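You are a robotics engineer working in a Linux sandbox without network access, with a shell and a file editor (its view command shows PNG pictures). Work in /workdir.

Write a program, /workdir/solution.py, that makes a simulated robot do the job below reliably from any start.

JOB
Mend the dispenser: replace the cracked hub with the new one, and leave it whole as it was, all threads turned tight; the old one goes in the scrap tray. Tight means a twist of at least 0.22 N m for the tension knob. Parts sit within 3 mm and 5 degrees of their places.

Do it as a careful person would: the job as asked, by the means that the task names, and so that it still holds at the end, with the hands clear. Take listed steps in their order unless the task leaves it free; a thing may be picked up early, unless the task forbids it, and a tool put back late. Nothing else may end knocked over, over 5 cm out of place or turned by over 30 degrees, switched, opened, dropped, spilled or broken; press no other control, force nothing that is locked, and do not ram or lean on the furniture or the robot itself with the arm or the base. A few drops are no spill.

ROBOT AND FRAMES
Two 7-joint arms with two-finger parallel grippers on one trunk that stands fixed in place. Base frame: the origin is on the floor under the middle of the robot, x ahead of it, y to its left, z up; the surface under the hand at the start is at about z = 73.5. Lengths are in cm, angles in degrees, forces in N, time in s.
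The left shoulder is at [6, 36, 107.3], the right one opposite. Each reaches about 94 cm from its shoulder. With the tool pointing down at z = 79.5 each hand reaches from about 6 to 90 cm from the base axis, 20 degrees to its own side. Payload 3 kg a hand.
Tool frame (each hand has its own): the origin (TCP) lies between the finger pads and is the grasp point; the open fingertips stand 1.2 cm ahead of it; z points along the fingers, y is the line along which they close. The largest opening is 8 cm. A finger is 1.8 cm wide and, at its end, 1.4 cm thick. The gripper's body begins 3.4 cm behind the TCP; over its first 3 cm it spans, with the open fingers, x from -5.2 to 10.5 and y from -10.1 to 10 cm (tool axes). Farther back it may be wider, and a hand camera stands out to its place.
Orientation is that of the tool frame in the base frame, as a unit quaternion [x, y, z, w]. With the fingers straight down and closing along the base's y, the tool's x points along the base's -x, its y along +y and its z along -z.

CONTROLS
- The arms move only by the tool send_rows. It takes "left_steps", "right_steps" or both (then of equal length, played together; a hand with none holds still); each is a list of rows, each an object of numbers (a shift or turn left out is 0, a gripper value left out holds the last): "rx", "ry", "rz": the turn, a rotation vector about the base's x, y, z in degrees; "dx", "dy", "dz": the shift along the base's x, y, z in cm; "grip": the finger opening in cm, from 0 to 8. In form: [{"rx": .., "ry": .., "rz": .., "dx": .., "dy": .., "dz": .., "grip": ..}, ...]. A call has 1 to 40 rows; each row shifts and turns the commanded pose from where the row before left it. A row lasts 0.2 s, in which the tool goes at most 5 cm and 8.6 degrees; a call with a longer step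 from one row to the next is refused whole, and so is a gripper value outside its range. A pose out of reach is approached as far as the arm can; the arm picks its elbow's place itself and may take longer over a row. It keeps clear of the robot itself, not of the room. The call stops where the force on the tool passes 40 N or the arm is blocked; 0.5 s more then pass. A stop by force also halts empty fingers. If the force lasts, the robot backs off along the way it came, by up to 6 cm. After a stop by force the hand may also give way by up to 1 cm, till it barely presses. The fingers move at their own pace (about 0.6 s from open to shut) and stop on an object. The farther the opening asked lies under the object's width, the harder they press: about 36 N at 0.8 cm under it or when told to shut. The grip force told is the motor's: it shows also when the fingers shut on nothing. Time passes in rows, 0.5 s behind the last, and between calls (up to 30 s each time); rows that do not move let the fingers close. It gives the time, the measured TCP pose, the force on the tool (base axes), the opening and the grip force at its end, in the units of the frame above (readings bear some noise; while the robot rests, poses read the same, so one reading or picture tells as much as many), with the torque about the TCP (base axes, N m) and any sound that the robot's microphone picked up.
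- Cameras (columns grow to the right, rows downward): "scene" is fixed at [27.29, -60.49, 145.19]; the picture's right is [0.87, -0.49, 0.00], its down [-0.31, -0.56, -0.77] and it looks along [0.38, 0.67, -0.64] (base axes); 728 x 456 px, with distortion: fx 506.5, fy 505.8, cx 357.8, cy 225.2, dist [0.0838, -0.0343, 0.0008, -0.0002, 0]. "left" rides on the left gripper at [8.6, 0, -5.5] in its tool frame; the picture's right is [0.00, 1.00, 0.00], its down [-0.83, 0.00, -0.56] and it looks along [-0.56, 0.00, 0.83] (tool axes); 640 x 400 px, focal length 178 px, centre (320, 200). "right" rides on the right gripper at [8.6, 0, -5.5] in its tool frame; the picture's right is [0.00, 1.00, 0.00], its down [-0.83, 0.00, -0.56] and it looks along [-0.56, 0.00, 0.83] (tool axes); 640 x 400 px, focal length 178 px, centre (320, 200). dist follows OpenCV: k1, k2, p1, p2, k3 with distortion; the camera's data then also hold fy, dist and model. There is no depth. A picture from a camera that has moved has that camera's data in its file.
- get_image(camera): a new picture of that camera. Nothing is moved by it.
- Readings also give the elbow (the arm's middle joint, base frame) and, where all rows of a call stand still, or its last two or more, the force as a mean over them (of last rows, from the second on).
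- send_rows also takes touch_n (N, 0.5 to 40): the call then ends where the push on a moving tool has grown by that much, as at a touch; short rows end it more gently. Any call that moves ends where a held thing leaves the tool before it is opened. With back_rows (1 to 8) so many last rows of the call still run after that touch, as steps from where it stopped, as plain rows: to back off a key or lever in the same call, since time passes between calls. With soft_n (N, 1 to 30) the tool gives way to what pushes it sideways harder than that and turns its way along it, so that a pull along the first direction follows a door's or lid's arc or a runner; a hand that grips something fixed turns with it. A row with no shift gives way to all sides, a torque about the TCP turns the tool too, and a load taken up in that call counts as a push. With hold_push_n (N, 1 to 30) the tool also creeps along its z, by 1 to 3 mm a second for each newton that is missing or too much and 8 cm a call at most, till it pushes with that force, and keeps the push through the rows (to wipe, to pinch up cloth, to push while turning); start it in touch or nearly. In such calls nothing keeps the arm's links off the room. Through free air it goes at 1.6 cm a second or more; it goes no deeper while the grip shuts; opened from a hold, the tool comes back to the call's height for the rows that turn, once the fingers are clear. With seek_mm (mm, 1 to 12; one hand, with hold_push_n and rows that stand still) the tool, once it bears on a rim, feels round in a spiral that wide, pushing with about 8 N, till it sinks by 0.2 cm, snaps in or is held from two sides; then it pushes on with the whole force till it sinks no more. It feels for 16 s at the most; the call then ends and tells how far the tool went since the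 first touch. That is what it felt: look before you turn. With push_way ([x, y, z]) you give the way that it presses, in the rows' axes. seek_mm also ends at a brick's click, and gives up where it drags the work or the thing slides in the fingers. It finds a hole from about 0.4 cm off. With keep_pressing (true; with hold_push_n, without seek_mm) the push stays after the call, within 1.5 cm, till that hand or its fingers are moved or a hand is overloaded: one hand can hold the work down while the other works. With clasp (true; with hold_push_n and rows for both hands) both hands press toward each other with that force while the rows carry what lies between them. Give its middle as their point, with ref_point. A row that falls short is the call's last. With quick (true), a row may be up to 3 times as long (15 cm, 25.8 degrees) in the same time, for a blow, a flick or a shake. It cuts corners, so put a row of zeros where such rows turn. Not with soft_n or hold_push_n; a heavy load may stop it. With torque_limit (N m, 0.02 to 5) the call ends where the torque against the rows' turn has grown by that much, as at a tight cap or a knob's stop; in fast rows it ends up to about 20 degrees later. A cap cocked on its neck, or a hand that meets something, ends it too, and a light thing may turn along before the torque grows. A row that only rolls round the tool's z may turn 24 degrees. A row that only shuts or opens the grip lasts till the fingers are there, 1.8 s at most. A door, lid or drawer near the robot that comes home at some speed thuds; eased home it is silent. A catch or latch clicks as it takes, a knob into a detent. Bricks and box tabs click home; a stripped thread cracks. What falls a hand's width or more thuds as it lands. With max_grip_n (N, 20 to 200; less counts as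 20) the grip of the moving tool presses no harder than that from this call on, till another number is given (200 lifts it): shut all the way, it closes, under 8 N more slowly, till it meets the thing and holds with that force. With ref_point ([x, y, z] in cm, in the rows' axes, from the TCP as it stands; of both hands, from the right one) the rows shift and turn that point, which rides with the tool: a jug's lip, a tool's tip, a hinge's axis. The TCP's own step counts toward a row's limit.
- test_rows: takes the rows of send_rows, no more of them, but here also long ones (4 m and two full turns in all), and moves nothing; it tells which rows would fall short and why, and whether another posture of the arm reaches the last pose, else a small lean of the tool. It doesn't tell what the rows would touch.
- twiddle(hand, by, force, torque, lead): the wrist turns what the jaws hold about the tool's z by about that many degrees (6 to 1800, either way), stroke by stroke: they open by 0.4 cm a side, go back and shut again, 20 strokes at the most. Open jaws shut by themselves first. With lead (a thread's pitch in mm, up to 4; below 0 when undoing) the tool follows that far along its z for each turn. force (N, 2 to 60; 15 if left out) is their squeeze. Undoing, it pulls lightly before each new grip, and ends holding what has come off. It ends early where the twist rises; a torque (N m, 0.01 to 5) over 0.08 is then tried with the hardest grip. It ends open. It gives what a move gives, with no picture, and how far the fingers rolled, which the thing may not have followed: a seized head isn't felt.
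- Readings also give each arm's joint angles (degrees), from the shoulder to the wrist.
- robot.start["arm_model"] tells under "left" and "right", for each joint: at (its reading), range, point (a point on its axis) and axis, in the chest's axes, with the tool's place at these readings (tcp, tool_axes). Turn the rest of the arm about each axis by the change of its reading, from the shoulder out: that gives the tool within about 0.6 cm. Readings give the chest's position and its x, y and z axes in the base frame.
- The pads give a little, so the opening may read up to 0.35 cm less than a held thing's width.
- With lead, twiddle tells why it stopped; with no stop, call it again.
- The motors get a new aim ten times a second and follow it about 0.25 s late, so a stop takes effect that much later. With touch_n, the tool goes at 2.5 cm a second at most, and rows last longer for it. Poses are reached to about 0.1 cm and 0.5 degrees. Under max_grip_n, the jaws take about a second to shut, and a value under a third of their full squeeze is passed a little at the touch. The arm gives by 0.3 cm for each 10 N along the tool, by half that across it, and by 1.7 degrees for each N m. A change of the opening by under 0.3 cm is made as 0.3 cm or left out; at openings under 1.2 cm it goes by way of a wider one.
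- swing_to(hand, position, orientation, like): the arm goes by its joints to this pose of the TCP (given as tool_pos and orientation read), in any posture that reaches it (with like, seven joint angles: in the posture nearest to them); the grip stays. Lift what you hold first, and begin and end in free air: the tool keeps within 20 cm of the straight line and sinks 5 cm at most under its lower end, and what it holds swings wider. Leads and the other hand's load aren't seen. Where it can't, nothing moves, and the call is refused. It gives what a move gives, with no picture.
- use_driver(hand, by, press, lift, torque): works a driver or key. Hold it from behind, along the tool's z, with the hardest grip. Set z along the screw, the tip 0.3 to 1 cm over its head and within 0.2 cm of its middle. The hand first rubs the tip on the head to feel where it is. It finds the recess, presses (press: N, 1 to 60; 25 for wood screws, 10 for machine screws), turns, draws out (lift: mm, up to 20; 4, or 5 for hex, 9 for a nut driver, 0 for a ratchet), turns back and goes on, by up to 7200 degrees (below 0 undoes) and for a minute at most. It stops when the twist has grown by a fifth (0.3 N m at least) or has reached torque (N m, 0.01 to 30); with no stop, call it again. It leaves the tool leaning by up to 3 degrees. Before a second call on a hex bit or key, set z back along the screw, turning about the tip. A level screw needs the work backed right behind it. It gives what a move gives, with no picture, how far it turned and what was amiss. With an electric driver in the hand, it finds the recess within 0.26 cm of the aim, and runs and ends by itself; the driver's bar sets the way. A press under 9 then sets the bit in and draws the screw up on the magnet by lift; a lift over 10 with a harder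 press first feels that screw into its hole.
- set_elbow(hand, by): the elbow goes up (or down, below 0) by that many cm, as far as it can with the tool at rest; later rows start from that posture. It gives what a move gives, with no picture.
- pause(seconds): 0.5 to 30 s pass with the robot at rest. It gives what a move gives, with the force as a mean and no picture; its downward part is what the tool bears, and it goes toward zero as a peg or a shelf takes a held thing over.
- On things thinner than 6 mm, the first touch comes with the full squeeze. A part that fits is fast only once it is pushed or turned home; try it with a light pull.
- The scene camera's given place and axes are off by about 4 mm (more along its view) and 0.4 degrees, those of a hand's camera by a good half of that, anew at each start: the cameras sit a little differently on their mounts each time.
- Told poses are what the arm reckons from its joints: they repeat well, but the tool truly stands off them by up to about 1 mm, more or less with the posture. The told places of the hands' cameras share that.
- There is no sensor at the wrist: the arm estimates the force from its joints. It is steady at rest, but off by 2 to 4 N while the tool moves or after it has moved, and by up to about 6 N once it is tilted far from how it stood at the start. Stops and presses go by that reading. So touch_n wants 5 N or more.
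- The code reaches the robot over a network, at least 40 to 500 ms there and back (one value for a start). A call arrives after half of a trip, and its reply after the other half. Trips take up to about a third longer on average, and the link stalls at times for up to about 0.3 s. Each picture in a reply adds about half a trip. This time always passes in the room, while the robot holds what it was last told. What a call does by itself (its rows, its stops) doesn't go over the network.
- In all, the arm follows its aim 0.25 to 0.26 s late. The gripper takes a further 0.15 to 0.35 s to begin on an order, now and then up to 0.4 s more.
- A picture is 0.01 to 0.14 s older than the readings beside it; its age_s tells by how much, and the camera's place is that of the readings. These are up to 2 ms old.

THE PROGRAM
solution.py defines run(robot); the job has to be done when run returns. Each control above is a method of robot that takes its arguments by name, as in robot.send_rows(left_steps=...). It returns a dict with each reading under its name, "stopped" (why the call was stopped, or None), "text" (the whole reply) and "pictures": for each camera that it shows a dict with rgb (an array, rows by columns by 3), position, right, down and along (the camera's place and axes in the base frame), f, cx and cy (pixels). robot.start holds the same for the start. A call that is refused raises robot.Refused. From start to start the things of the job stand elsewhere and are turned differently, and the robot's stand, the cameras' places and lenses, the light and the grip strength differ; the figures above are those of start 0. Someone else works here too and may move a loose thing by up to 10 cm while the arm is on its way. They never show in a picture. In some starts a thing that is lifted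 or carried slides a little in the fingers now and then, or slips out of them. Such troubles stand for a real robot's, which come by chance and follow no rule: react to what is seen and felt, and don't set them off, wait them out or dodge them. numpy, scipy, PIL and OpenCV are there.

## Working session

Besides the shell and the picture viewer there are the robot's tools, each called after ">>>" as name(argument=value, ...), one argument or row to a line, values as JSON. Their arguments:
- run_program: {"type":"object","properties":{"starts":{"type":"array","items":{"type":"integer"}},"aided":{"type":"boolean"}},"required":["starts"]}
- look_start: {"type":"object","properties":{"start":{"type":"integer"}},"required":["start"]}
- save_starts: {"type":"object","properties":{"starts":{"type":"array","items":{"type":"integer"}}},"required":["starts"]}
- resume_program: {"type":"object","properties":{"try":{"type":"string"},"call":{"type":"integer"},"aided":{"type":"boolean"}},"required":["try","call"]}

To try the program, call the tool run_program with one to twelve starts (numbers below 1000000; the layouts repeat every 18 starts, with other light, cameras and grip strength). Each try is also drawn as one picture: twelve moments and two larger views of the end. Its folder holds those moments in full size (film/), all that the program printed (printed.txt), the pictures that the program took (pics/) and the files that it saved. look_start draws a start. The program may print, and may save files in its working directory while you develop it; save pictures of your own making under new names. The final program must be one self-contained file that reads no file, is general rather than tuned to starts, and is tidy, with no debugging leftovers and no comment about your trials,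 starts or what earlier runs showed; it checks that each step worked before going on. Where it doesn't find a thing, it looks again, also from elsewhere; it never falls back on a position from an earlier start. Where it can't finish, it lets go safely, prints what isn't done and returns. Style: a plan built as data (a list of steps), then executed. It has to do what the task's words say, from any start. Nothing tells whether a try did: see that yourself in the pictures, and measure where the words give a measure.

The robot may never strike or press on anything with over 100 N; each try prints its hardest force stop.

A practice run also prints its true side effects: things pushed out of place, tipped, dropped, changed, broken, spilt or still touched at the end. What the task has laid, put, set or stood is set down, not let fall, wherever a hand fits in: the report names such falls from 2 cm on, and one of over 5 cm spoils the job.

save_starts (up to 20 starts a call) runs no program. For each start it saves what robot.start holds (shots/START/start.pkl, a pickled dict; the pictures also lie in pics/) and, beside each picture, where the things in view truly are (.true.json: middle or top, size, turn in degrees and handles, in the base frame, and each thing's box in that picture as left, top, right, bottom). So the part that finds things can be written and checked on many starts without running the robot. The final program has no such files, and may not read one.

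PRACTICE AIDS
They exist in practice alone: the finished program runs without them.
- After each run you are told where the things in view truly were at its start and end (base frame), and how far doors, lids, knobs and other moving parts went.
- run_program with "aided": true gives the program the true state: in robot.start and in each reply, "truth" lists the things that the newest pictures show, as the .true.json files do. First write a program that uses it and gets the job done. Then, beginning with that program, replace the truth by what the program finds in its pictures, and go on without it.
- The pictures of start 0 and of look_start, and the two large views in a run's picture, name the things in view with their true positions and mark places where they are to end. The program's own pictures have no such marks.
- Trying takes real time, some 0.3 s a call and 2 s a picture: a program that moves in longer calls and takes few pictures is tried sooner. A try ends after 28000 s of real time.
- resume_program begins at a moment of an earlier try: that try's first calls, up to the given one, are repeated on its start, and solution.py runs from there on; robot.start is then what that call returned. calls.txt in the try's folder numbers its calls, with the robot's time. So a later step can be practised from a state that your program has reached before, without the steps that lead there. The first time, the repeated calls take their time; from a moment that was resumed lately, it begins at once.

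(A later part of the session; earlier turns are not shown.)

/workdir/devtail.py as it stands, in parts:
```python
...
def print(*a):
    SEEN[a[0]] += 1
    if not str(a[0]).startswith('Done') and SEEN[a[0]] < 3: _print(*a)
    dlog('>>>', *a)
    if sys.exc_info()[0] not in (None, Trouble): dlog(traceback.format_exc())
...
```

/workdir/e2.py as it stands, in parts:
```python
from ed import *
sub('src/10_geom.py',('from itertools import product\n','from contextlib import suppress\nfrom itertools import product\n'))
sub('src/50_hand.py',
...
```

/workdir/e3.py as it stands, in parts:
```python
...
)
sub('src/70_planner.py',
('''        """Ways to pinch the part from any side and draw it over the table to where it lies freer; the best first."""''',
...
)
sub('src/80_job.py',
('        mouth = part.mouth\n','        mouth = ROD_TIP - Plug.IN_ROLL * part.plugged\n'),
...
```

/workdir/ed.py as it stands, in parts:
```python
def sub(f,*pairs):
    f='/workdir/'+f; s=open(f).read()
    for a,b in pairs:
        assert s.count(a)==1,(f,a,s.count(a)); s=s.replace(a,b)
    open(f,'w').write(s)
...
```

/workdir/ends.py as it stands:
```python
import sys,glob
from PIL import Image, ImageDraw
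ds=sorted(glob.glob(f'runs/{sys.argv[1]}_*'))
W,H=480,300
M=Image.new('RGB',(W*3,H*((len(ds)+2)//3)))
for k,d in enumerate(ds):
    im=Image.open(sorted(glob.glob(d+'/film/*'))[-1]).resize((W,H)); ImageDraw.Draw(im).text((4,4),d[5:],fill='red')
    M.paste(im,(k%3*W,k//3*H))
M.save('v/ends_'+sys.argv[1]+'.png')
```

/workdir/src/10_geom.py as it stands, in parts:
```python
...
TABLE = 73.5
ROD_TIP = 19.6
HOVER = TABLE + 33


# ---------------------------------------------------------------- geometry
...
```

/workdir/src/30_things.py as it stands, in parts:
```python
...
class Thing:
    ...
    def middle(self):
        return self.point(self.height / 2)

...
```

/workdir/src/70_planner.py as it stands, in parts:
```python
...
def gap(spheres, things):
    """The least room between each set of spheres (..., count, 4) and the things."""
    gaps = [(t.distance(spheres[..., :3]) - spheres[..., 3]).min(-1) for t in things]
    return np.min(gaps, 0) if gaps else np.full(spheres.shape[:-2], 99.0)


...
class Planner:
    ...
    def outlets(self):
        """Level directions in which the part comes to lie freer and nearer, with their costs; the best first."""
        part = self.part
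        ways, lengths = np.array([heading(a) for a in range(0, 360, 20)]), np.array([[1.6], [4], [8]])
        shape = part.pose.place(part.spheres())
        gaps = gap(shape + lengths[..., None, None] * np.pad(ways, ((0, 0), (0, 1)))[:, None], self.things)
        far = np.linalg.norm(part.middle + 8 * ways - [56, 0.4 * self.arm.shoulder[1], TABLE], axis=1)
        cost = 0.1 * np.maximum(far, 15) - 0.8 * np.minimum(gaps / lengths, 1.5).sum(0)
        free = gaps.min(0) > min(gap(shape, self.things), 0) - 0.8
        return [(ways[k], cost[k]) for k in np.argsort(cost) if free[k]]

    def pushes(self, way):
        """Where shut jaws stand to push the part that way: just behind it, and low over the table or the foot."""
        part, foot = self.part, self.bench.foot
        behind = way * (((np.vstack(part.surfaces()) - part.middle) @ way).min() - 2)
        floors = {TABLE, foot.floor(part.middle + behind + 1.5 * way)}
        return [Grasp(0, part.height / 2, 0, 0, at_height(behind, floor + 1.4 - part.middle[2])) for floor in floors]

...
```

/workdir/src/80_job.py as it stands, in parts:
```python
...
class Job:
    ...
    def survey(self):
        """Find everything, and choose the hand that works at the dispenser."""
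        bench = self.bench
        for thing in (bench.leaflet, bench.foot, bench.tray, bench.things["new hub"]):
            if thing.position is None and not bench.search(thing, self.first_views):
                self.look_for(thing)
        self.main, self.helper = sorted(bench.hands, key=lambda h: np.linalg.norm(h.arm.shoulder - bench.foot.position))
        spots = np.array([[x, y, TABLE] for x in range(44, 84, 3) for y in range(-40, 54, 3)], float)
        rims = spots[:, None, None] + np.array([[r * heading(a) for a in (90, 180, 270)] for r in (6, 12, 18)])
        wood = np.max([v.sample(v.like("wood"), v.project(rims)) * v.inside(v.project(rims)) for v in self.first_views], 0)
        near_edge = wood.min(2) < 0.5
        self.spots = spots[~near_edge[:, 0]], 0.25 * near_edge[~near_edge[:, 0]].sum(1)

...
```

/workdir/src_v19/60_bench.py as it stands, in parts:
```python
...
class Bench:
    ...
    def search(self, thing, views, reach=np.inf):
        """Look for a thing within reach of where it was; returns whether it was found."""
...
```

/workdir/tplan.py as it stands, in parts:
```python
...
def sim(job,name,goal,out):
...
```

>>> run_program(
  starts=[2005,2010,2011,2008],
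  aided=true,
)

```text
start 2005: the program ran to its end; ended at 846 s after 290 calls; force stops 0; side effects: none; picture: runs/032_start2005/film.png
truly, at the start (base frame, cm): dispenser foot middle [64.2, 13.0, 83.3], turned -104.0 degrees; hub middle [79.3, 23.0, 75.0], turned 151.0 degrees; green film roll middle [64.2, 13.0, 80.0], turned -104.0 degrees; black roll plug middle [64.2, 13.0, 83.3], turned -104.0 degrees; dispenser grip middle [64.2, 13.0, 88.5], turned -104.0 degrees; tension knob middle [64.2, 13.0, 93.6], turned -104.0 degrees; cracked hub middle [64.2, 13.0, 76.7], turned -104.0 degrees; scrap top [66.0, -11.0, 73.9], turned -90.0 degrees; scrap tray middle [66.0, -11.0, 75.2], turned -90.0 degrees
truly, at the end (base frame, cm): dispenser foot middle [64.3, 13.0, 83.3], turned -104.0 degrees; hub middle [64.3, 13.0, 76.7], turned 117.0 degrees; green film roll middle [64.4, 12.9, 80.0], turned -129.0 degrees; black roll plug middle [64.3, 12.9, 83.3], turned -87.0 degrees; dispenser grip middle [64.2, 13.0, 88.5], turned -9.0 degrees; tension knob middle [64.3, 13.0, 93.6], turned -36.0 degrees; cracked hub middle [66.4, -10.8, 75.4], turned -109.0 degrees; scrap top [66.0, -11.0, 73.9], turned -90.0 degrees
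practice push of the new hub
practice push of the grip

start 2010: the program ran to its end; ended at 864 s after 292 calls; force stops 0; side effects: none; picture: runs/032_start2010/film.png
truly, at the start (base frame, cm): dispenser foot middle [64.2, 8.3, 83.3], turned -99.0 degrees; hub middle [85.5, 19.0, 75.0], turned 138.0 degrees; green film roll middle [64.2, 8.3, 80.0], turned -99.0 degrees; black roll plug middle [64.2, 8.3, 83.3], turned -99.0 degrees; dispenser grip middle [64.2, 8.3, 88.5], turned -99.0 degrees; tension knob middle [64.2, 8.3, 93.6], turned -99.0 degrees; cracked hub middle [64.2, 8.3, 76.7], turned -99.0 degrees; scrap top [66.0, -16.0, 73.9], turned -90.0 degrees; scrap tray middle [66.0, -16.0, 75.2], turned -90.0 degrees
truly, at the end (base frame, cm): dispenser foot middle [64.2, 8.3, 83.3], turned -97.0 degrees; hub middle [64.2, 8.3, 76.7], turned 103.0 degrees; green film roll middle [64.2, 8.2, 80.0], turned -135.0 degrees; black roll plug middle [64.2, 8.2, 83.3], turned -94.0 degrees; dispenser grip middle [64.2, 8.4, 88.5], turned -34.0 degrees; tension knob middle [64.2, 8.3, 93.6], turned -51.0 degrees; cracked hub middle [66.0, -16.6, 75.4], turned -104.0 degrees; scrap top [66.0, -16.0, 73.9], turned -90.0 degrees
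practice push of the new hub
practice push of the grip

start 2011: the program ran to its end; ended at 880 s after 309 calls; force stops 0; side effects: none; picture: runs/032_start2011/film.png
truly, at the start (base frame, cm): dispenser foot middle [67.2, -1.6, 83.3], turned -73.0 degrees; hub middle [87.1, -10.4, 75.0], turned -88.0 degrees; green film roll middle [67.2, -1.6, 80.0], turned -73.0 degrees; black roll plug middle [67.2, -1.6, 83.3], turned -73.0 degrees; dispenser grip middle [67.2, -1.6, 88.5], turned -73.0 degrees; tension knob middle [67.2, -1.6, 93.6], turned -73.0 degrees; cracked hub middle [67.2, -1.6, 76.7], turned -73.0 degrees; scrap top [71.0, -26.0, 73.9], turned -90.0 degrees; scrap tray middle [71.0, -26.0, 75.2], turned -90.0 degrees
truly, at the end (base frame, cm): dispenser foot middle [67.2, -1.6, 83.3], turned -69.0 degrees; hub middle [67.1, -1.6, 76.7], turned -68.0 degrees; green film roll middle [67.2, -1.5, 80.0], turned -45.0 degrees; black roll plug middle [67.2, -1.5, 83.3], turned -7.0 degrees; dispenser grip middle [67.1, -1.6, 88.5], turned 143.0 degrees; tension knob middle [67.2, -1.6, 93.6], turned 162.0 degrees; cracked hub middle [70.8, -26.0, 75.4], turned -70.0 degrees; scrap top [71.0, -26.0, 73.9], turned -90.0 degrees
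practice push of the new hub
practice push of the grip

start 2008: the program ran to its end; ended at 1010 s after 338 calls; force stops 0; side effects: none; picture: runs/032_start2008/film.png
truly, at the start (base frame, cm): dispenser foot middle [60.4, 8.1, 83.3], turned -114.0 degrees; hub middle [68.7, -7.6, 75.0], turned 84.0 degrees; green film roll middle [60.4, 8.1, 80.0], turned -114.0 degrees; black roll plug middle [60.4, 8.1, 83.3], turned -114.0 degrees; dispenser grip middle [60.4, 8.1, 88.5], turned -114.0 degrees; tension knob middle [60.3, 8.1, 93.6], turned -114.0 degrees; cracked hub middle [60.4, 8.1, 76.7], turned -114.0 degrees; scrap top [56.0, -26.0, 73.9], turned -90.0 degrees; scrap tray middle [56.0, -26.0, 75.2], turned -90.0 degrees; leaflet middle [89.1, 0.8, 86.8], turned -94.0 degrees
truly, at the end (base frame, cm): dispenser foot middle [60.4, 8.1, 83.3], turned -115.0 degrees; hub middle [60.3, 8.0, 76.7], turned 88.0 degrees; green film roll middle [60.3, 8.0, 80.0], turned -140.0 degrees; black roll plug middle [60.3, 8.0, 83.3], turned -99.0 degrees; dispenser grip middle [60.4, 8.1, 88.5], turned -49.0 degrees; tension knob middle [60.4, 8.1, 93.6], turned -82.0 degrees; cracked hub middle [55.8, -26.0, 75.4], turned -109.0 degrees; scrap top [56.0, -26.0, 73.9], turned -90.0 degrees
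practice push of the new hub
practice push of the grip
While trying to fit the grip: the grip has slipped out of the jaws.
```

```bash
cd /workdir; python3 - <<'E'
import glob,re
for run in sorted(glob.glob('runs/032_*')):
    D=open(run+'/dev.txt').read().splitlines()
    for k,l in enumerate(D):
        if "'touch_n': 12" in l:
            c=[x for x in D[:k] if 'confirm' in x][-1]; s=[x for x in D[k:] if 'search' in x][0]
            f=lambda x: re.sub(' +',' ',re.search(r'(new hub|grip|knob) \[.*?\] tilt \S+',x).group(0))
            print(run[-4:],f(c),'->',f(s),'stopped' in l)
E
```

```text
2005 new hub [79.21 23.09 75. ] tilt 0.0 -> new hub [76.65 28.51 75. ] tilt 0.0 False
2005 grip [46.77 1.62 77.25] tilt 0.0 -> grip [45.28 -6.44 77.25] tilt 0.0 False
2005 knob [49.94 29.01 74.86] tilt 0.0 -> knob [47.21 22.22 74.86] tilt 0.0 False
2008 new hub [68.46 -7.44 75. ] tilt 0.0 -> new hub [61.62 -9.14 75. ] tilt 0.0 False
2008 grip [43.85 -4.05 77.25] tilt 0.0 -> grip [ 39.38 -10.49 77.25] tilt 0.0 False
2008 knob [50.14 25.94 74.86] tilt 0.0 -> knob [56.95 27.19 74.86] tilt 0.0 False
2010 new hub [85.48 18.97 75. ] tilt 0.0 -> new hub [79.94 21.54 75. ] tilt 0.0 False
2010 grip [46.88 -4.05 77.25] tilt 0.0 -> grip [41.83 -8.7 77.25] tilt 0.0 False
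2010 knob [50.03 23. 74.86] tilt 0.0 -> knob [56.18 27.56 74.86] tilt 0.0 False
2011 new hub [ 87.13 -10.46 75. ] tilt 0.0 -> new hub [81.86 -5.97 75. ] tilt 0.0 False
2011 grip [ 49.84 -31.14 77.25] tilt 0.0 -> grip [ 49.87 -31.12 77.25] tilt 0.0 True
2011 knob [ 50.06 -16.06 74.86] tilt 0.0 -> knob [46.74 -9.18 74.86] tilt 0.0 False
```

```bash
cd /workdir; ./lg.sh 032_start2011 "practice push of the grip" 12 | cut -c1-160; python3 - <<'E'
from ed import sub
sub('src/70_planner.py',
('''        far = np.linalg.norm(part.middle + 8 * ways - [56, 0.4 * self.arm.shoulder[1], TABLE], axis=1)
        cost = 0.1 * np.maximum(far, 15) - 0.8 * np.minimum(gaps / lengths, 1.5).sum(0)
        free = gaps.min(0) > min(gap(shape, self.things), 0) - 0.8
''','''        ends = part.middle + 8 * ways
        far = np.linalg.norm(ends - [56, 0.4 * self.arm.shoulder[1], TABLE], axis=1)
        cost = 0.1 * np.maximum(far, 15) - 0.8 * np.minimum(gaps / lengths, 1.5).sum(0)
        free = (gaps.min(0) > min(gap(shape, self.things), 0) - 0.8) & (ends[:, 0] > min(part.middle[0], NEAREST))
'''))
sub('src/10_geom.py',("HOVER = TABLE + 33\n","HOVER = TABLE + 33\nNEAREST = 44  # nothing is put nearer to the robot than this, where the table ends\n"))
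sub('src/80_job.py',("for x in range(44, 84, 3)","for x in range(NEAREST, 84, 3)"))
E
```

```text
>>> practice push of the grip
204 r 12 [62.74, -6.08, 106.47] F[-1.1, 0.8, 1.6] w7.31 
 confirm #207 True m[0.97 0.63] grip [ 49.92 -31.05 77.25] tilt 0.0 err [0.12 0.05 0.05] ttilt 0
208 r 11 [47.94, -36.74, 79.94] F[-1.3, 0.2, 1.8] w0.0 
 confirm #209 True m[1. 2.] grip [ 49.84 -31.14 77.25] tilt 0.0 err [ 0.04 -0.04 0.05] ttilt 0
210 r 9 {'t': 9} -> [47.21, -34.32, 76.22] F[0.6, -0.6, 1.0] w0.0 
211 r 7 {'t': 7} -> [46.94, -33.52, 75.01] F[-0.4, -1.2, 2.6] w0.0 
212 r 1 [46.94, -33.52, 75.01] F[0.1, -1.1, 2.2] w0.0 
213 r 17 {'t': 12} -> [47.03, -33.48, 75.02] F[-0.8, 0.2, 0.2] w0.0 stopped in row 2 (right hand): TOUCH
214 r 1 [46.62, -33.87, 75.01] F[1.5, 2.1, 2.8] w0.0 
215 r 16 [46.47, -33.89, 106.41] F[-1.4, -0.1, 0.1] w0.0 
216 r 1 [46.47, -33.88, 106.38] F[-1.7, -0.1, 0.2] w7.96 
```

```bash
cd /workdir; sed -i 's/floor + 1.4 - part.middle\[2\]/floor + 1.6 - part.middle[2]/' src/70_planner.py; python3 - <<'E'
from t31 import *
out=[]; print(sim(job,'grip','rod',out),out)
E
./build.sh; cp solution.py sol_033.py; diff <(cat src_v19/*.py) solution.py | grep '^[<>]' | grep '^>' | cut -c1-140 | tail -58
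```

```text
True [83.9 23.8 75.2] 45.064710699584346 90.00000036741355 leaflet [97.4  8.8 73.5] 2.0
True ['PUSH l 3.5', 'gri>tab l 2.4+5.5 t90', 'gri>tab l 0.2+0.8', 'gri>rod l 0.1+0.0']
2028 solution.py
> """Mend the film dispenser: take its stack off the rod, swap the cracked hub for the new one, and build it up again.
> 
> The things are found by fitting their outlines to the pictures, each move is planned on a model of the arms,
> and PLAN, at the end of this file, lists the steps. Lengths are in cm and angles in degrees.
> """
> NEAREST = 44  # nothing is put nearer to the robot than this, where the table ends
> # Shut jaws that are to push it have a width of 0, and stand aside of that point by a shift.
> Grasp = namedtuple("Grasp", "angle height ahead width aside", defaults=[(0, 0, 0)])
>         stats, centres = cv2.connectedComponentsWithStats(mask)[2:]
> 
> TILTS = (-34, -18, 0, 18, 34, 46, 56)
>     pose = Pose(part.point(grasp.height) + grasp.aside - axes[:, 2] * grasp.ahead, axes)
> def opening_for(grasp):
>     return min(8, grasp.width + 3.5) if grasp.width else 0
> 
> 
>                for azimuth in grasp_azimuths(part) for tilt in TILTS for height, width in waists]
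>         opening = max(opening_for(grasp) for grasp, _ in options)
>             if sum(np.allclose(pick.grasp[:4], other.grasp[:4], atol=0.3) for other in picks) < (3 if fitting else 1):
>     def outlets(self):
>         """Level directions in which the part comes to lie freer and nearer, with their costs; the best first."""
>         ways, lengths = np.array([heading(a) for a in range(0, 360, 20)]), np.array([[1.6], [4], [8]])
>         gaps = gap(shape + lengths[..., None, None] * np.pad(ways, ((0, 0), (0, 1)))[:, None], self.things)
>         ends = part.middle + 8 * ways
>         far = np.linalg.norm(ends - [56, 0.4 * self.arm.shoulder[1], TABLE], axis=1)
>         cost = 0.1 * np.maximum(far, 15) - 0.8 * np.minimum(gaps / lengths, 1.5).sum(0)
>         free = (gaps.min(0) > min(gap(shape, self.things), 0) - 0.8) & (ends[:, 0] > min(part.middle[0], NEAREST))
>         return [(ways[k], cost[k]) for k in np.argsort(cost) if free[k]]
> 
>     def pushes(self, way):
>         """Where shut jaws stand to push the part that way: just behind it, and low over the table or the foot."""
>         part, foot = self.part, self.bench.foot
>         behind = way * (((np.vstack(part.surfaces()) - part.middle) @ way).min() - 2)
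>         floors = {TABLE, foot.floor(part.middle + behind + 1.5 * way)}
>         return [Grasp(0, part.height / 2, 0, 0, at_height(behind, floor + 1.6 - part.middle[2])) for floor in floors]
> 
>     def drag(self):
>         """The best way to pinch the part from any side and draw it clear, or else to push it clear, or None."""
>         part = self.part
>         pinch = Grasp(0, part.height / 2, 0.2, 2 * part.radius)
>         for (rank, length), (way, cost) in product(enumerate((8, 8, 4.5)), self.outlets()):
>             options = [(grasp._replace(angle=tilt + lean_towards(part, azimuth)), azimuth)
>                        for grasp in (self.pushes(way) if rank else [pinch]) for azimuth in range(-180, 180, 15) for tilt in TILTS]
>             for pick in self.approaches(options, way * length, self.things)[:1]:
>                 return pick._replace(cost=pick.cost + cost + rank)
>         return None
>         """Open the empty hands and lift them clear; jaws that are shut on nothing go up first."""
>                 if hand.width < 0.4:
>                     self.withdraw(hand)
>         spots = np.array([[x, y, TABLE] for x in range(NEAREST, 84, 3) for y in range(-40, 54, 3)], float)
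>         hand.move(aim(self.glance(hand)).backed(BACK), grip=opening_for(pick.grasp))
>         """Draw or push a part that can't be taken where it lies away from its neighbours."""
>         pick = min(filter(None, (Planner(self.bench, hand, part).drag() for hand in hands)), key=lambda p: p.cost, default=None)
>         hand.move(hand.aim.shifted(-0.6 * unit(shift)))
>         part.position, hand.clear = part.position + shift, True
```

>>> run_program(
  starts=[3011,3012,3013,3014,3015,3016,3017,3018,3019,3020,3021,3022],
)

```text
start 3011: the program ran to its end; ended at 750 s after 240 calls; force stops 0; side effects: none; picture: runs/033_start3011/film.png
truly, at the start (base frame, cm): dispenser foot middle [80.2, 32.2, 83.3], turned -134.0 degrees; hub middle [79.5, 13.2, 75.0], turned 175.0 degrees; green film roll middle [80.2, 32.2, 80.0], turned -134.0 degrees; black roll plug middle [80.2, 32.2, 83.3], turned -134.0 degrees; dispenser grip middle [80.2, 32.2, 88.5], turned -134.0 degrees; tension knob middle [80.2, 32.2, 93.6], turned -134.0 degrees; cracked hub middle [80.2, 32.2, 76.7], turned -134.0 degrees; scrap top [85.7, -7.2, 73.9], turned 62.0 degrees
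truly, at the end (base frame, cm): dispenser foot middle [80.1, 32.1, 83.3], turned -137.0 degrees; hub middle [80.2, 32.1, 76.7], turned -174.0 degrees; green film roll middle [80.3, 32.1, 80.0], turned -132.0 degrees; black roll plug middle [80.1, 32.1, 83.3], turned -90.0 degrees; dispenser grip middle [80.1, 32.1, 88.5], turned -31.0 degrees; tension knob middle [80.1, 32.1, 93.6], turned -74.0 degrees; cracked hub middle [86.2, -7.1, 75.4], turned -163.0 degrees; scrap top [85.7, -7.2, 73.9], turned 62.0 degrees
Done: find the things on the table.
Done: check the cameras.
Done: undo the knob and put it aside.
Done: lift off the grip.
Done: lift off the roll with its plug.
Done: put the cracked hub in the scrap tray.
Done: fit the new hub.
Done: fit the roll.
Done: fit the plug.
Done: fit the grip.
Done: screw the knob on tight.
Done: lift the empty hands clear.
Done: put down what is still held.
Done: take the hands away.

start 3012: the program ran to its end; ended at 859 s after 320 calls; force stops 0; side effects: none; picture: runs/033_start3012/film.png
truly, at the start (base frame, cm): dispenser foot middle [72.2, 19.6, 83.3], turned -145.0 degrees; hub middle [75.6, -0.5, 75.0], turned -158.0 degrees; green film roll middle [72.2, 19.6, 80.0], turned -145.0 degrees; black roll plug middle [72.2, 19.6, 83.3], turned -145.0 degrees; dispenser grip middle [72.2, 19.6, 88.5], turned -145.0 degrees; tension knob middle [72.2, 19.6, 93.6], turned -145.0 degrees; cracked hub middle [72.2, 19.6, 76.7], turned -145.0 degrees; scrap top [66.0, -16.0, 73.9], turned -90.0 degrees; scrap tray middle [66.0, -16.0, 75.2], turned -90.0 degrees
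truly, at the end (base frame, cm): dispenser foot middle [72.2, 19.5, 83.3], turned -152.0 degrees; hub middle [72.2, 19.6, 76.7], turned -99.0 degrees; green film roll middle [72.3, 19.6, 80.0], turned 169.0 degrees; black roll plug middle [72.3, 19.5, 83.3], turned -150.0 degrees; dispenser grip middle [72.2, 19.5, 88.5], turned -48.0 degrees; tension knob middle [72.2, 19.5, 93.6], turned -94.0 degrees; cracked hub middle [65.9, -16.3, 75.4], turned -149.0 degrees; scrap top [66.0, -16.0, 73.9], turned -90.0 degrees
Done: find the things on the table.
Done: check the cameras.
Done: undo the knob and put it aside.
Done: lift off the grip.
Done: lift off the roll with its plug.
Done: put the cracked hub in the scrap tray.
While trying to fit the new hub: the new hub has slipped out of the jaws.
While trying to fit the new hub: the new hub has slipped out of the jaws.
Done: fit the new hub.
Done: fit the roll.
Done: fit the plug.
Done: fit the grip.
Done: screw the knob on tight.
Done: lift the empty hands clear.
Done: put down what is still held.
Done: take the hands away.

start 3013: the program ran to its end; ended at 678 s after 220 calls; force stops 0; side effects: none; picture: runs/033_start3013/film.png
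truly, at the start (base frame, cm): dispenser foot middle [64.2, 13.0, 83.3], turned -104.0 degrees; hub middle [79.3, 23.0, 75.0], turned 151.0 degrees; green film roll middle [64.2, 13.0, 80.0], turned -104.0 degrees; black roll plug middle [64.2, 13.0, 83.3], turned -104.0 degrees; dispenser grip middle [64.2, 13.0, 88.5], turned -104.0 degrees; tension knob middle [64.2, 13.0, 93.6], turned -104.0 degrees; cracked hub middle [64.2, 13.0, 76.7], turned -104.0 degrees; scrap top [66.0, -11.0, 73.9], turned -90.0 degrees; scrap tray middle [66.0, -11.0, 75.2], turned -90.0 degrees
truly, at the end (base frame, cm): dispenser foot middle [64.2, 13.0, 83.3], turned -108.0 degrees; hub middle [64.2, 13.0, 76.7], turned 131.0 degrees; green film roll middle [64.2, 13.0, 80.0], turned -134.0 degrees; black roll plug middle [64.2, 13.0, 83.3], turned -91.0 degrees; dispenser grip middle [64.2, 13.0, 88.5], turned -10.0 degrees; tension knob middle [64.2, 13.0, 93.6], turned -51.0 degrees; cracked hub middle [66.0, -10.9, 75.4], turned -135.0 degrees; scrap top [66.0, -11.0, 73.9], turned -90.0 degrees
Done: find the things on the table.
Done: check the cameras.
Done: undo the knob and put it aside.
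Done: lift off the grip.
Done: lift off the roll with its plug.
Done: put the cracked hub in the scrap tray.
Done: fit the new hub.
Done: fit the roll.
Done: fit the plug.
Done: fit the grip.
Done: screw the knob on tight.
Done: lift the empty hands clear.
Done: put down what is still held.
Done: take the hands away.

start 3014: the program ran to its end; ended at 722 s after 239 calls; force stops 0; side effects: none; picture: runs/033_start3014/film.png
truly, at the start (base frame, cm): dispenser foot middle [68.7, 19.6, 83.3], turned -71.0 degrees; hub middle [79.2, -0.1, 75.0], turned 38.0 degrees; green film roll middle [68.7, 19.6, 80.0], turned -71.0 degrees; black roll plug middle [68.7, 19.6, 83.3], turned -71.0 degrees; dispenser grip middle [68.7, 19.6, 88.5], turned -71.0 degrees; tension knob middle [68.7, 19.6, 93.6], turned -71.0 degrees; cracked hub middle [68.7, 19.6, 76.7], turned -71.0 degrees; scrap top [71.0, -16.0, 73.9], turned -90.0 degrees; scrap tray middle [71.0, -16.0, 75.2], turned -90.0 degrees
truly, at the end (base frame, cm): dispenser foot middle [68.7, 19.6, 83.3], turned -73.0 degrees; hub middle [68.8, 19.6, 76.7], turned 81.0 degrees; green film roll middle [68.8, 19.7, 80.0], turned -68.0 degrees; black roll plug middle [68.8, 19.6, 83.3], turned -23.0 degrees; dispenser grip middle [68.8, 19.6, 88.5], turned 36.0 degrees; tension knob middle [68.7, 19.6, 93.6], turned 162.0 degrees; cracked hub middle [70.1, -16.1, 75.4], turned -73.0 degrees; scrap top [71.0, -16.0, 73.9], turned -90.0 degrees
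Done: find the things on the table.
Done: check the cameras.
Done: undo the knob and put it aside.
Done: lift off the grip.
Done: lift off the roll with its plug.
Done: put the cracked hub in the scrap tray.
Done: fit the new hub.
Done: fit the roll.
Done: fit the plug.
Done: fit the grip.
Done: screw the knob on tight.
Done: lift the empty hands clear.
Done: put down what is still held.
Done: take the hands away.

start 3015: the program ran to its end; ended at 702 s after 238 calls; force stops 0; side effects: none; picture: runs/033_start3015/film.png
truly, at the start (base frame, cm): dispenser foot middle [69.6, 21.2, 83.3], turned -121.0 degrees; hub middle [78.0, 6.6, 75.0], turned -13.0 degrees; green film roll middle [69.6, 21.2, 80.0], turned -121.0 degrees; black roll plug middle [69.6, 21.2, 83.3], turned -121.0 degrees; dispenser grip middle [69.6, 21.2, 88.5], turned -121.0 degrees; tension knob middle [69.6, 21.2, 93.6], turned -121.0 degrees; cracked hub middle [69.6, 21.2, 76.7], turned -121.0 degrees; scrap top [66.0, -11.0, 73.9], turned -90.0 degrees; scrap tray middle [66.0, -11.0, 75.2], turned -90.0 degrees
truly, at the end (base frame, cm): dispenser foot middle [69.5, 21.2, 83.3], turned -123.0 degrees; hub middle [69.6, 21.2, 76.7], turned 31.0 degrees; green film roll middle [69.6, 21.1, 80.0], turned -129.0 degrees; black roll plug middle [69.6, 21.2, 83.3], turned -90.0 degrees; dispenser grip middle [69.5, 21.2, 88.5], turned -17.0 degrees; tension knob middle [69.5, 21.2, 93.6], turned 117.0 degrees; cracked hub middle [66.1, -11.1, 75.4], turned -124.0 degrees; scrap top [66.0, -11.0, 73.9], turned -90.0 degrees
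Done: find the things on the table.
Done: check the cameras.
Done: undo the knob and put it aside.
Done: lift off the grip.
Done: lift off the roll with its plug.
Done: put the cracked hub in the scrap tray.
Done: fit the new hub.
Done: fit the roll.
Done: fit the plug.
Done: fit the grip.
Done: screw the knob on tight.
Done: lift the empty hands clear.
Done: put down what is still held.
Done: take the hands away.

start 3016: the program ran to its end; ended at 702 s after 239 calls; force stops 0; side effects: none; picture: runs/033_start3016/film.png
truly, at the start (base frame, cm): dispenser foot middle [60.4, 8.1, 83.3], turned -114.0 degrees; hub middle [68.7, -7.6, 75.0], turned 84.0 degrees; green film roll middle [60.4, 8.1, 80.0], turned -114.0 degrees; black roll plug middle [60.4, 8.1, 83.3], turned -114.0 degrees; dispenser grip middle [60.4, 8.1, 88.5], turned -114.0 degrees; tension knob middle [60.3, 8.1, 93.6], turned -114.0 degrees; cracked hub middle [60.4, 8.1, 76.7], turned -114.0 degrees; scrap top [56.0, -26.0, 73.9], turned -90.0 degrees; scrap tray middle [56.0, -26.0, 75.2], turned -90.0 degrees
truly, at the end (base frame, cm): dispenser foot middle [60.3, 8.1, 83.3], turned -114.0 degrees; hub middle [60.3, 8.1, 76.7], turned 51.0 degrees; green film roll middle [60.3, 8.0, 80.0], turned -153.0 degrees; black roll plug middle [60.3, 8.1, 83.3], turned -108.0 degrees; dispenser grip middle [60.3, 8.1, 88.5], turned -9.0 degrees; tension knob middle [60.3, 8.1, 93.6], turned 126.0 degrees; cracked hub middle [56.5, -27.1, 75.4], turned -146.0 degrees; scrap top [56.0, -26.0, 73.9], turned -90.0 degrees
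Done: find the things on the table.
Done: check the cameras.
Done: undo the knob and put it aside.
Done: lift off the grip.
Done: lift off the roll with its plug.
Done: put the cracked hub in the scrap tray.
Done: fit the new hub.
Done: fit the roll.
Done: fit the plug.
Done: fit the grip.
Done: screw the knob on tight.
Done: lift the empty hands clear.
Done: put down what is still held.
Done: take the hands away.

start 3017: the program ran to its end; ended at 1167 s after 301 calls; force stops 0; side effects: none; picture: runs/033_start3017/film.png
truly, at the start (base frame, cm): dispenser foot middle [69.2, 10.0, 83.3], turned -72.0 degrees; hub middle [79.7, -6.4, 75.0], turned -38.0 degrees; green film roll middle [69.2, 10.0, 80.0], turned -72.0 degrees; black roll plug middle [69.2, 10.0, 83.3], turned -72.0 degrees; dispenser grip middle [69.2, 10.0, 88.5], turned -72.0 degrees; tension knob middle [69.2, 10.0, 93.6], turned -72.0 degrees; cracked hub middle [69.2, 10.0, 76.7], turned -72.0 degrees; scrap top [66.0, -16.0, 73.9], turned -90.0 degrees; scrap tray middle [66.0, -16.0, 75.2], turned -90.0 degrees
truly, at the end (base frame, cm): dispenser foot middle [70.1, 10.3, 83.3], turned -88.0 degrees; hub middle [70.0, 10.3, 76.7], turned -84.0 degrees; green film roll middle [70.0, 10.2, 80.0], turned -83.0 degrees; black roll plug middle [70.0, 10.3, 83.3], turned -41.0 degrees; dispenser grip middle [70.1, 10.3, 88.5], turned 12.0 degrees; tension knob middle [70.1, 10.3, 93.6], turned 41.0 degrees; cracked hub middle [66.2, -16.2, 75.4], turned -98.0 degrees; scrap top [66.0, -16.0, 73.9], turned -90.0 degrees
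Done: find the things on the table.
Done: check the cameras.
Done: undo the knob and put it aside.
Done: lift off the grip.
Done: lift off the roll with its plug.
Done: put the cracked hub in the scrap tray.
Done: fit the new hub.
Done: fit the roll.
Done: fit the plug.
While trying to fit the grip: the grip has slipped out of the jaws.
Done: fit the grip.
While trying to screw the knob on tight: the knob is fast, but not down on the grip.
Done: screw the knob on tight.
Done: lift the empty hands clear.
Done: put down what is still held.
Done: take the hands away.

start 3018: the program ran to its end; ended at 677 s after 234 calls; force stops 0; side effects: none; picture: runs/033_start3018/film.png
truly, at the start (base frame, cm): dispenser foot middle [64.2, 8.3, 83.3], turned -99.0 degrees; hub middle [85.5, 19.0, 75.0], turned 138.0 degrees; green film roll middle [64.2, 8.3, 80.0], turned -99.0 degrees; black roll plug middle [64.2, 8.3, 83.3], turned -99.0 degrees; dispenser grip middle [64.2, 8.3, 88.5], turned -99.0 degrees; tension knob middle [64.2, 8.3, 93.6], turned -99.0 degrees; cracked hub middle [64.2, 8.3, 76.7], turned -99.0 degrees; scrap top [66.0, -16.0, 73.9], turned -90.0 degrees; scrap tray middle [66.0, -16.0, 75.2], turned -90.0 degrees
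truly, at the end (base frame, cm): dispenser foot middle [64.1, 8.3, 83.3], turned -105.0 degrees; hub middle [64.1, 8.4, 76.7], turned 71.0 degrees; green film roll middle [64.1, 8.3, 80.0], turned -112.0 degrees; black roll plug middle [64.2, 8.3, 83.3], turned -77.0 degrees; dispenser grip middle [64.1, 8.2, 88.5], turned -12.0 degrees; tension knob middle [64.1, 8.3, 93.6], turned -51.0 degrees; cracked hub middle [65.9, -16.5, 75.4], turned -106.0 degrees; scrap top [66.0, -16.0, 73.9], turned -90.0 degrees
Done: find the things on the table.
Done: check the cameras.
Done: undo the knob and put it aside.
Done: lift off the grip.
Done: lift off the roll with its plug.
While trying to put the cracked hub in the scrap tray: the cracked hub has slipped out of the jaws.
Done: put the cracked hub in the scrap tray.
Done: fit the new hub.
Done: fit the roll.
Done: fit the plug.
Done: fit the grip.
Done: screw the knob on tight.
Done: lift the empty hands clear.
Done: put down what is still held.
Done: take the hands away.

start 3019: the program ran to its end; ended at 930 s after 283 calls; force stops 0; side effects: none; picture: runs/033_start3019/film.png
truly, at the start (base frame, cm): dispenser foot middle [67.2, -1.6, 83.3], turned -73.0 degrees; hub middle [87.1, -10.4, 75.0], turned -88.0 degrees; green film roll middle [67.2, -1.6, 80.0], turned -73.0 degrees; black roll plug middle [67.2, -1.6, 83.3], turned -73.0 degrees; dispenser grip middle [67.2, -1.6, 88.5], turned -73.0 degrees; tension knob middle [67.2, -1.6, 93.6], turned -73.0 degrees; cracked hub middle [67.2, -1.6, 76.7], turned -73.0 degrees; scrap top [71.0, -26.0, 73.9], turned -90.0 degrees; scrap tray middle [71.0, -26.0, 75.2], turned -90.0 degrees
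truly, at the end (base frame, cm): dispenser foot middle [67.2, -1.6, 83.3], turned -73.0 degrees; hub middle [67.1, -1.6, 76.7], turned -114.0 degrees; green film roll middle [67.2, -1.6, 80.0], turned -98.0 degrees; black roll plug middle [67.2, -1.6, 83.3], turned -60.0 degrees; dispenser grip middle [67.1, -1.7, 88.5], turned -1.0 degrees; tension knob middle [67.2, -1.6, 93.6], turned 174.0 degrees; cracked hub middle [70.5, -25.7, 75.4], turned -71.0 degrees; scrap top [71.0, -26.0, 73.9], turned -90.0 degrees
Done: find the things on the table.
Done: check the cameras.
Done: undo the knob and put it aside.
Done: lift off the grip.
Done: lift off the roll with its plug.
Done: put the cracked hub in the scrap tray.
Done: fit the new hub.
Done: fit the roll.
Done: fit the plug.
While trying to fit the grip: the grip has slipped out of the jaws.
Done: fit the grip.
Done: screw the knob on tight.
Done: lift the empty hands clear.
Done: put down what is still held.
Done: take the hands away.

start 3020: the program ran to its end; ended at 996 s after 354 calls; force stops 0; side effects: none; picture: runs/033_start3020/film.png
truly, at the start (base frame, cm): dispenser foot middle [72.4, 30.4, 83.3], turned -51.0 degrees; hub middle [69.0, 12.0, 75.0], turned 29.0 degrees; green film roll middle [72.4, 30.4, 80.0], turned -51.0 degrees; black roll plug middle [72.4, 30.4, 83.3], turned -51.0 degrees; dispenser grip middle [72.4, 30.4, 88.5], turned -51.0 degrees; tension knob middle [72.4, 30.4, 93.6], turned -51.0 degrees; cracked hub middle [72.4, 30.4, 76.7], turned -51.0 degrees; scrap top [71.0, -6.0, 73.9], turned -90.0 degrees; scrap tray middle [71.0, -6.0, 75.2], turned -90.0 degrees
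truly, at the end (base frame, cm): dispenser foot middle [72.3, 30.3, 83.3], turned -55.0 degrees; hub middle [72.3, 30.3, 76.7], turned -36.0 degrees; green film roll middle [72.3, 30.3, 80.0], turned -35.0 degrees; black roll plug middle [72.4, 30.3, 83.3], turned 8.0 degrees; dispenser grip middle [72.3, 30.3, 88.5], turned -165.0 degrees; tension knob middle [72.3, 30.3, 93.6], turned 161.0 degrees; cracked hub middle [70.2, -5.5, 75.4], turned -86.0 degrees; scrap top [71.0, -6.0, 73.9], turned -90.0 degrees
Done: find the things on the table.
Done: check the cameras.
While trying to undo the knob and put it aside: the knob has slipped out of the jaws.
Done: undo the knob and put it aside.
While trying to lift off the grip: the grip has slipped out of the jaws.
While trying to lift off the grip: the grip has slipped out of the jaws.
Done: lift off the grip.
Done: lift off the roll with its plug.
Done: put the cracked hub in the scrap tray.
While trying to fit the new hub: the new hub has slid in the jaws.
While trying to fit the new hub: the new hub has slid in the jaws.
While trying to fit the new hub: the left arm does not find the new hub where it was.
Done: fit the new hub.
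Done: fit the roll.
Done: fit the plug.
While trying to fit the grip: the grip has slipped out of the jaws.
Done: fit the grip.
Done: screw the knob on tight.
Done: lift the empty hands clear.
Done: put down what is still held.
Done: take the hands away.

start 3021: the program ran to its end; ended at 792 s after 274 calls; force stops 0; side effects: none; picture: runs/033_start3021/film.png
truly, at the start (base frame, cm): dispenser foot middle [70.4, 19.1, 83.3], turned -84.0 degrees; hub middle [74.3, 6.0, 75.0], turned 96.0 degrees; green film roll middle [70.4, 19.1, 80.0], turned -84.0 degrees; black roll plug middle [70.4, 19.1, 83.3], turned -84.0 degrees; dispenser grip middle [70.4, 19.1, 88.5], turned -84.0 degrees; tension knob middle [70.4, 19.1, 93.6], turned -84.0 degrees; cracked hub middle [70.4, 19.1, 76.7], turned -84.0 degrees; scrap top [71.0, -16.0, 73.9], turned -90.0 degrees
truly, at the end (base frame, cm): dispenser foot middle [70.4, 19.1, 83.3], turned -85.0 degrees; hub middle [70.4, 19.1, 76.7], turned -174.0 degrees; green film roll middle [70.5, 19.2, 80.0], turned -79.0 degrees; black roll plug middle [70.4, 19.1, 83.3], turned -48.0 degrees; dispenser grip middle [70.3, 19.1, 88.5], turned 22.0 degrees; tension knob middle [70.4, 19.1, 93.6], turned -32.0 degrees; cracked hub middle [70.8, -15.6, 75.4], turned -88.0 degrees; scrap top [71.0, -16.0, 73.9], turned -90.0 degrees
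Done: find the things on the table.
Done: check the cameras.
Done: undo the knob and put it aside.
Done: lift off the grip.
Done: lift off the roll with its plug.
Done: put the cracked hub in the scrap tray.
While trying to fit the new hub: the new hub has slipped out of the jaws.
Done: fit the new hub.
Done: fit the roll.
Done: fit the plug.
Done: fit the grip.
Done: screw the knob on tight.
Done: lift the empty hands clear.
Done: put down what is still held.
Done: take the hands away.

start 3022: the program ran to its end; ended at 766 s after 253 calls; force stops 0; side effects: none; picture: runs/033_start3022/film.png
truly, at the start (base frame, cm): dispenser foot middle [66.6, 25.8, 83.3], turned -71.0 degrees; hub middle [73.1, 5.8, 75.0], turned -6.0 degrees; green film roll middle [66.6, 25.8, 80.0], turned -71.0 degrees; black roll plug middle [66.6, 25.8, 83.3], turned -71.0 degrees; dispenser grip middle [66.6, 25.8, 88.5], turned -71.0 degrees; tension knob middle [66.6, 25.8, 93.6], turned -71.0 degrees; cracked hub middle [66.6, 25.8, 76.7], turned -71.0 degrees; scrap top [61.0, -6.0, 73.9], turned -90.0 degrees; scrap tray middle [61.0, -6.0, 75.2], turned -90.0 degrees; leaflet middle [88.7, 37.7, 86.8], turned -84.0 degrees
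truly, at the end (base frame, cm): dispenser foot middle [66.5, 25.8, 83.3], turned -71.0 degrees; hub middle [66.5, 25.9, 76.7], turned -51.0 degrees; green film roll middle [66.5, 25.9, 80.0], turned -50.0 degrees; black roll plug middle [66.5, 25.8, 83.3], turned -8.0 degrees; dispenser grip middle [66.5, 25.8, 88.5], turned -152.0 degrees; tension knob middle [66.5, 25.8, 93.6], turned 173.0 degrees; cracked hub middle [60.7, -6.3, 75.4], turned -66.0 degrees; scrap top [61.0, -6.0, 73.9], turned -90.0 degrees
Done: find the things on the table.
Done: check the cameras.
Done: undo the knob and put it aside.
While trying to lift off the grip: the grip has slipped out of the jaws.
Done: lift off the grip.
Done: lift off the roll with its plug.
Done: put the cracked hub in the scrap tray.
Done: fit the new hub.
Done: fit the roll.
Done: fit the plug.
While trying to fit the grip: the grip has slid in the jaws.
Done: fit the grip.
Done: screw the knob on tight.
Done: lift the empty hands clear.
Done: put down what is still held.
Done: take the hands away.
```

```bash
cd /workdir && cmp solution.py sol_033.py && echo same && python3 ends.py 033 && ls runs/033_start3017 && cat runs/033_start3017/printed.txt | head -60
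```

```text
same
calls.txt
film
film.png
pics
printed.txt
solution.py
Done: find the things on the table.
Done: check the cameras.
Done: undo the knob and put it aside.
Done: lift off the grip.
Done: lift off the roll with its plug.
Done: put the cracked hub in the scrap tray.
Done: fit the new hub.
Done: fit the roll.
Done: fit the plug.
While trying to fit the grip: the grip has slipped out of the jaws.
Done: fit the grip.
While trying to screw the knob on tight: the knob is fast, but not down on the grip.
Done: screw the knob on tight.
Done: lift the empty hands clear.
Done: put down what is still held.
Done: take the hands away.
```

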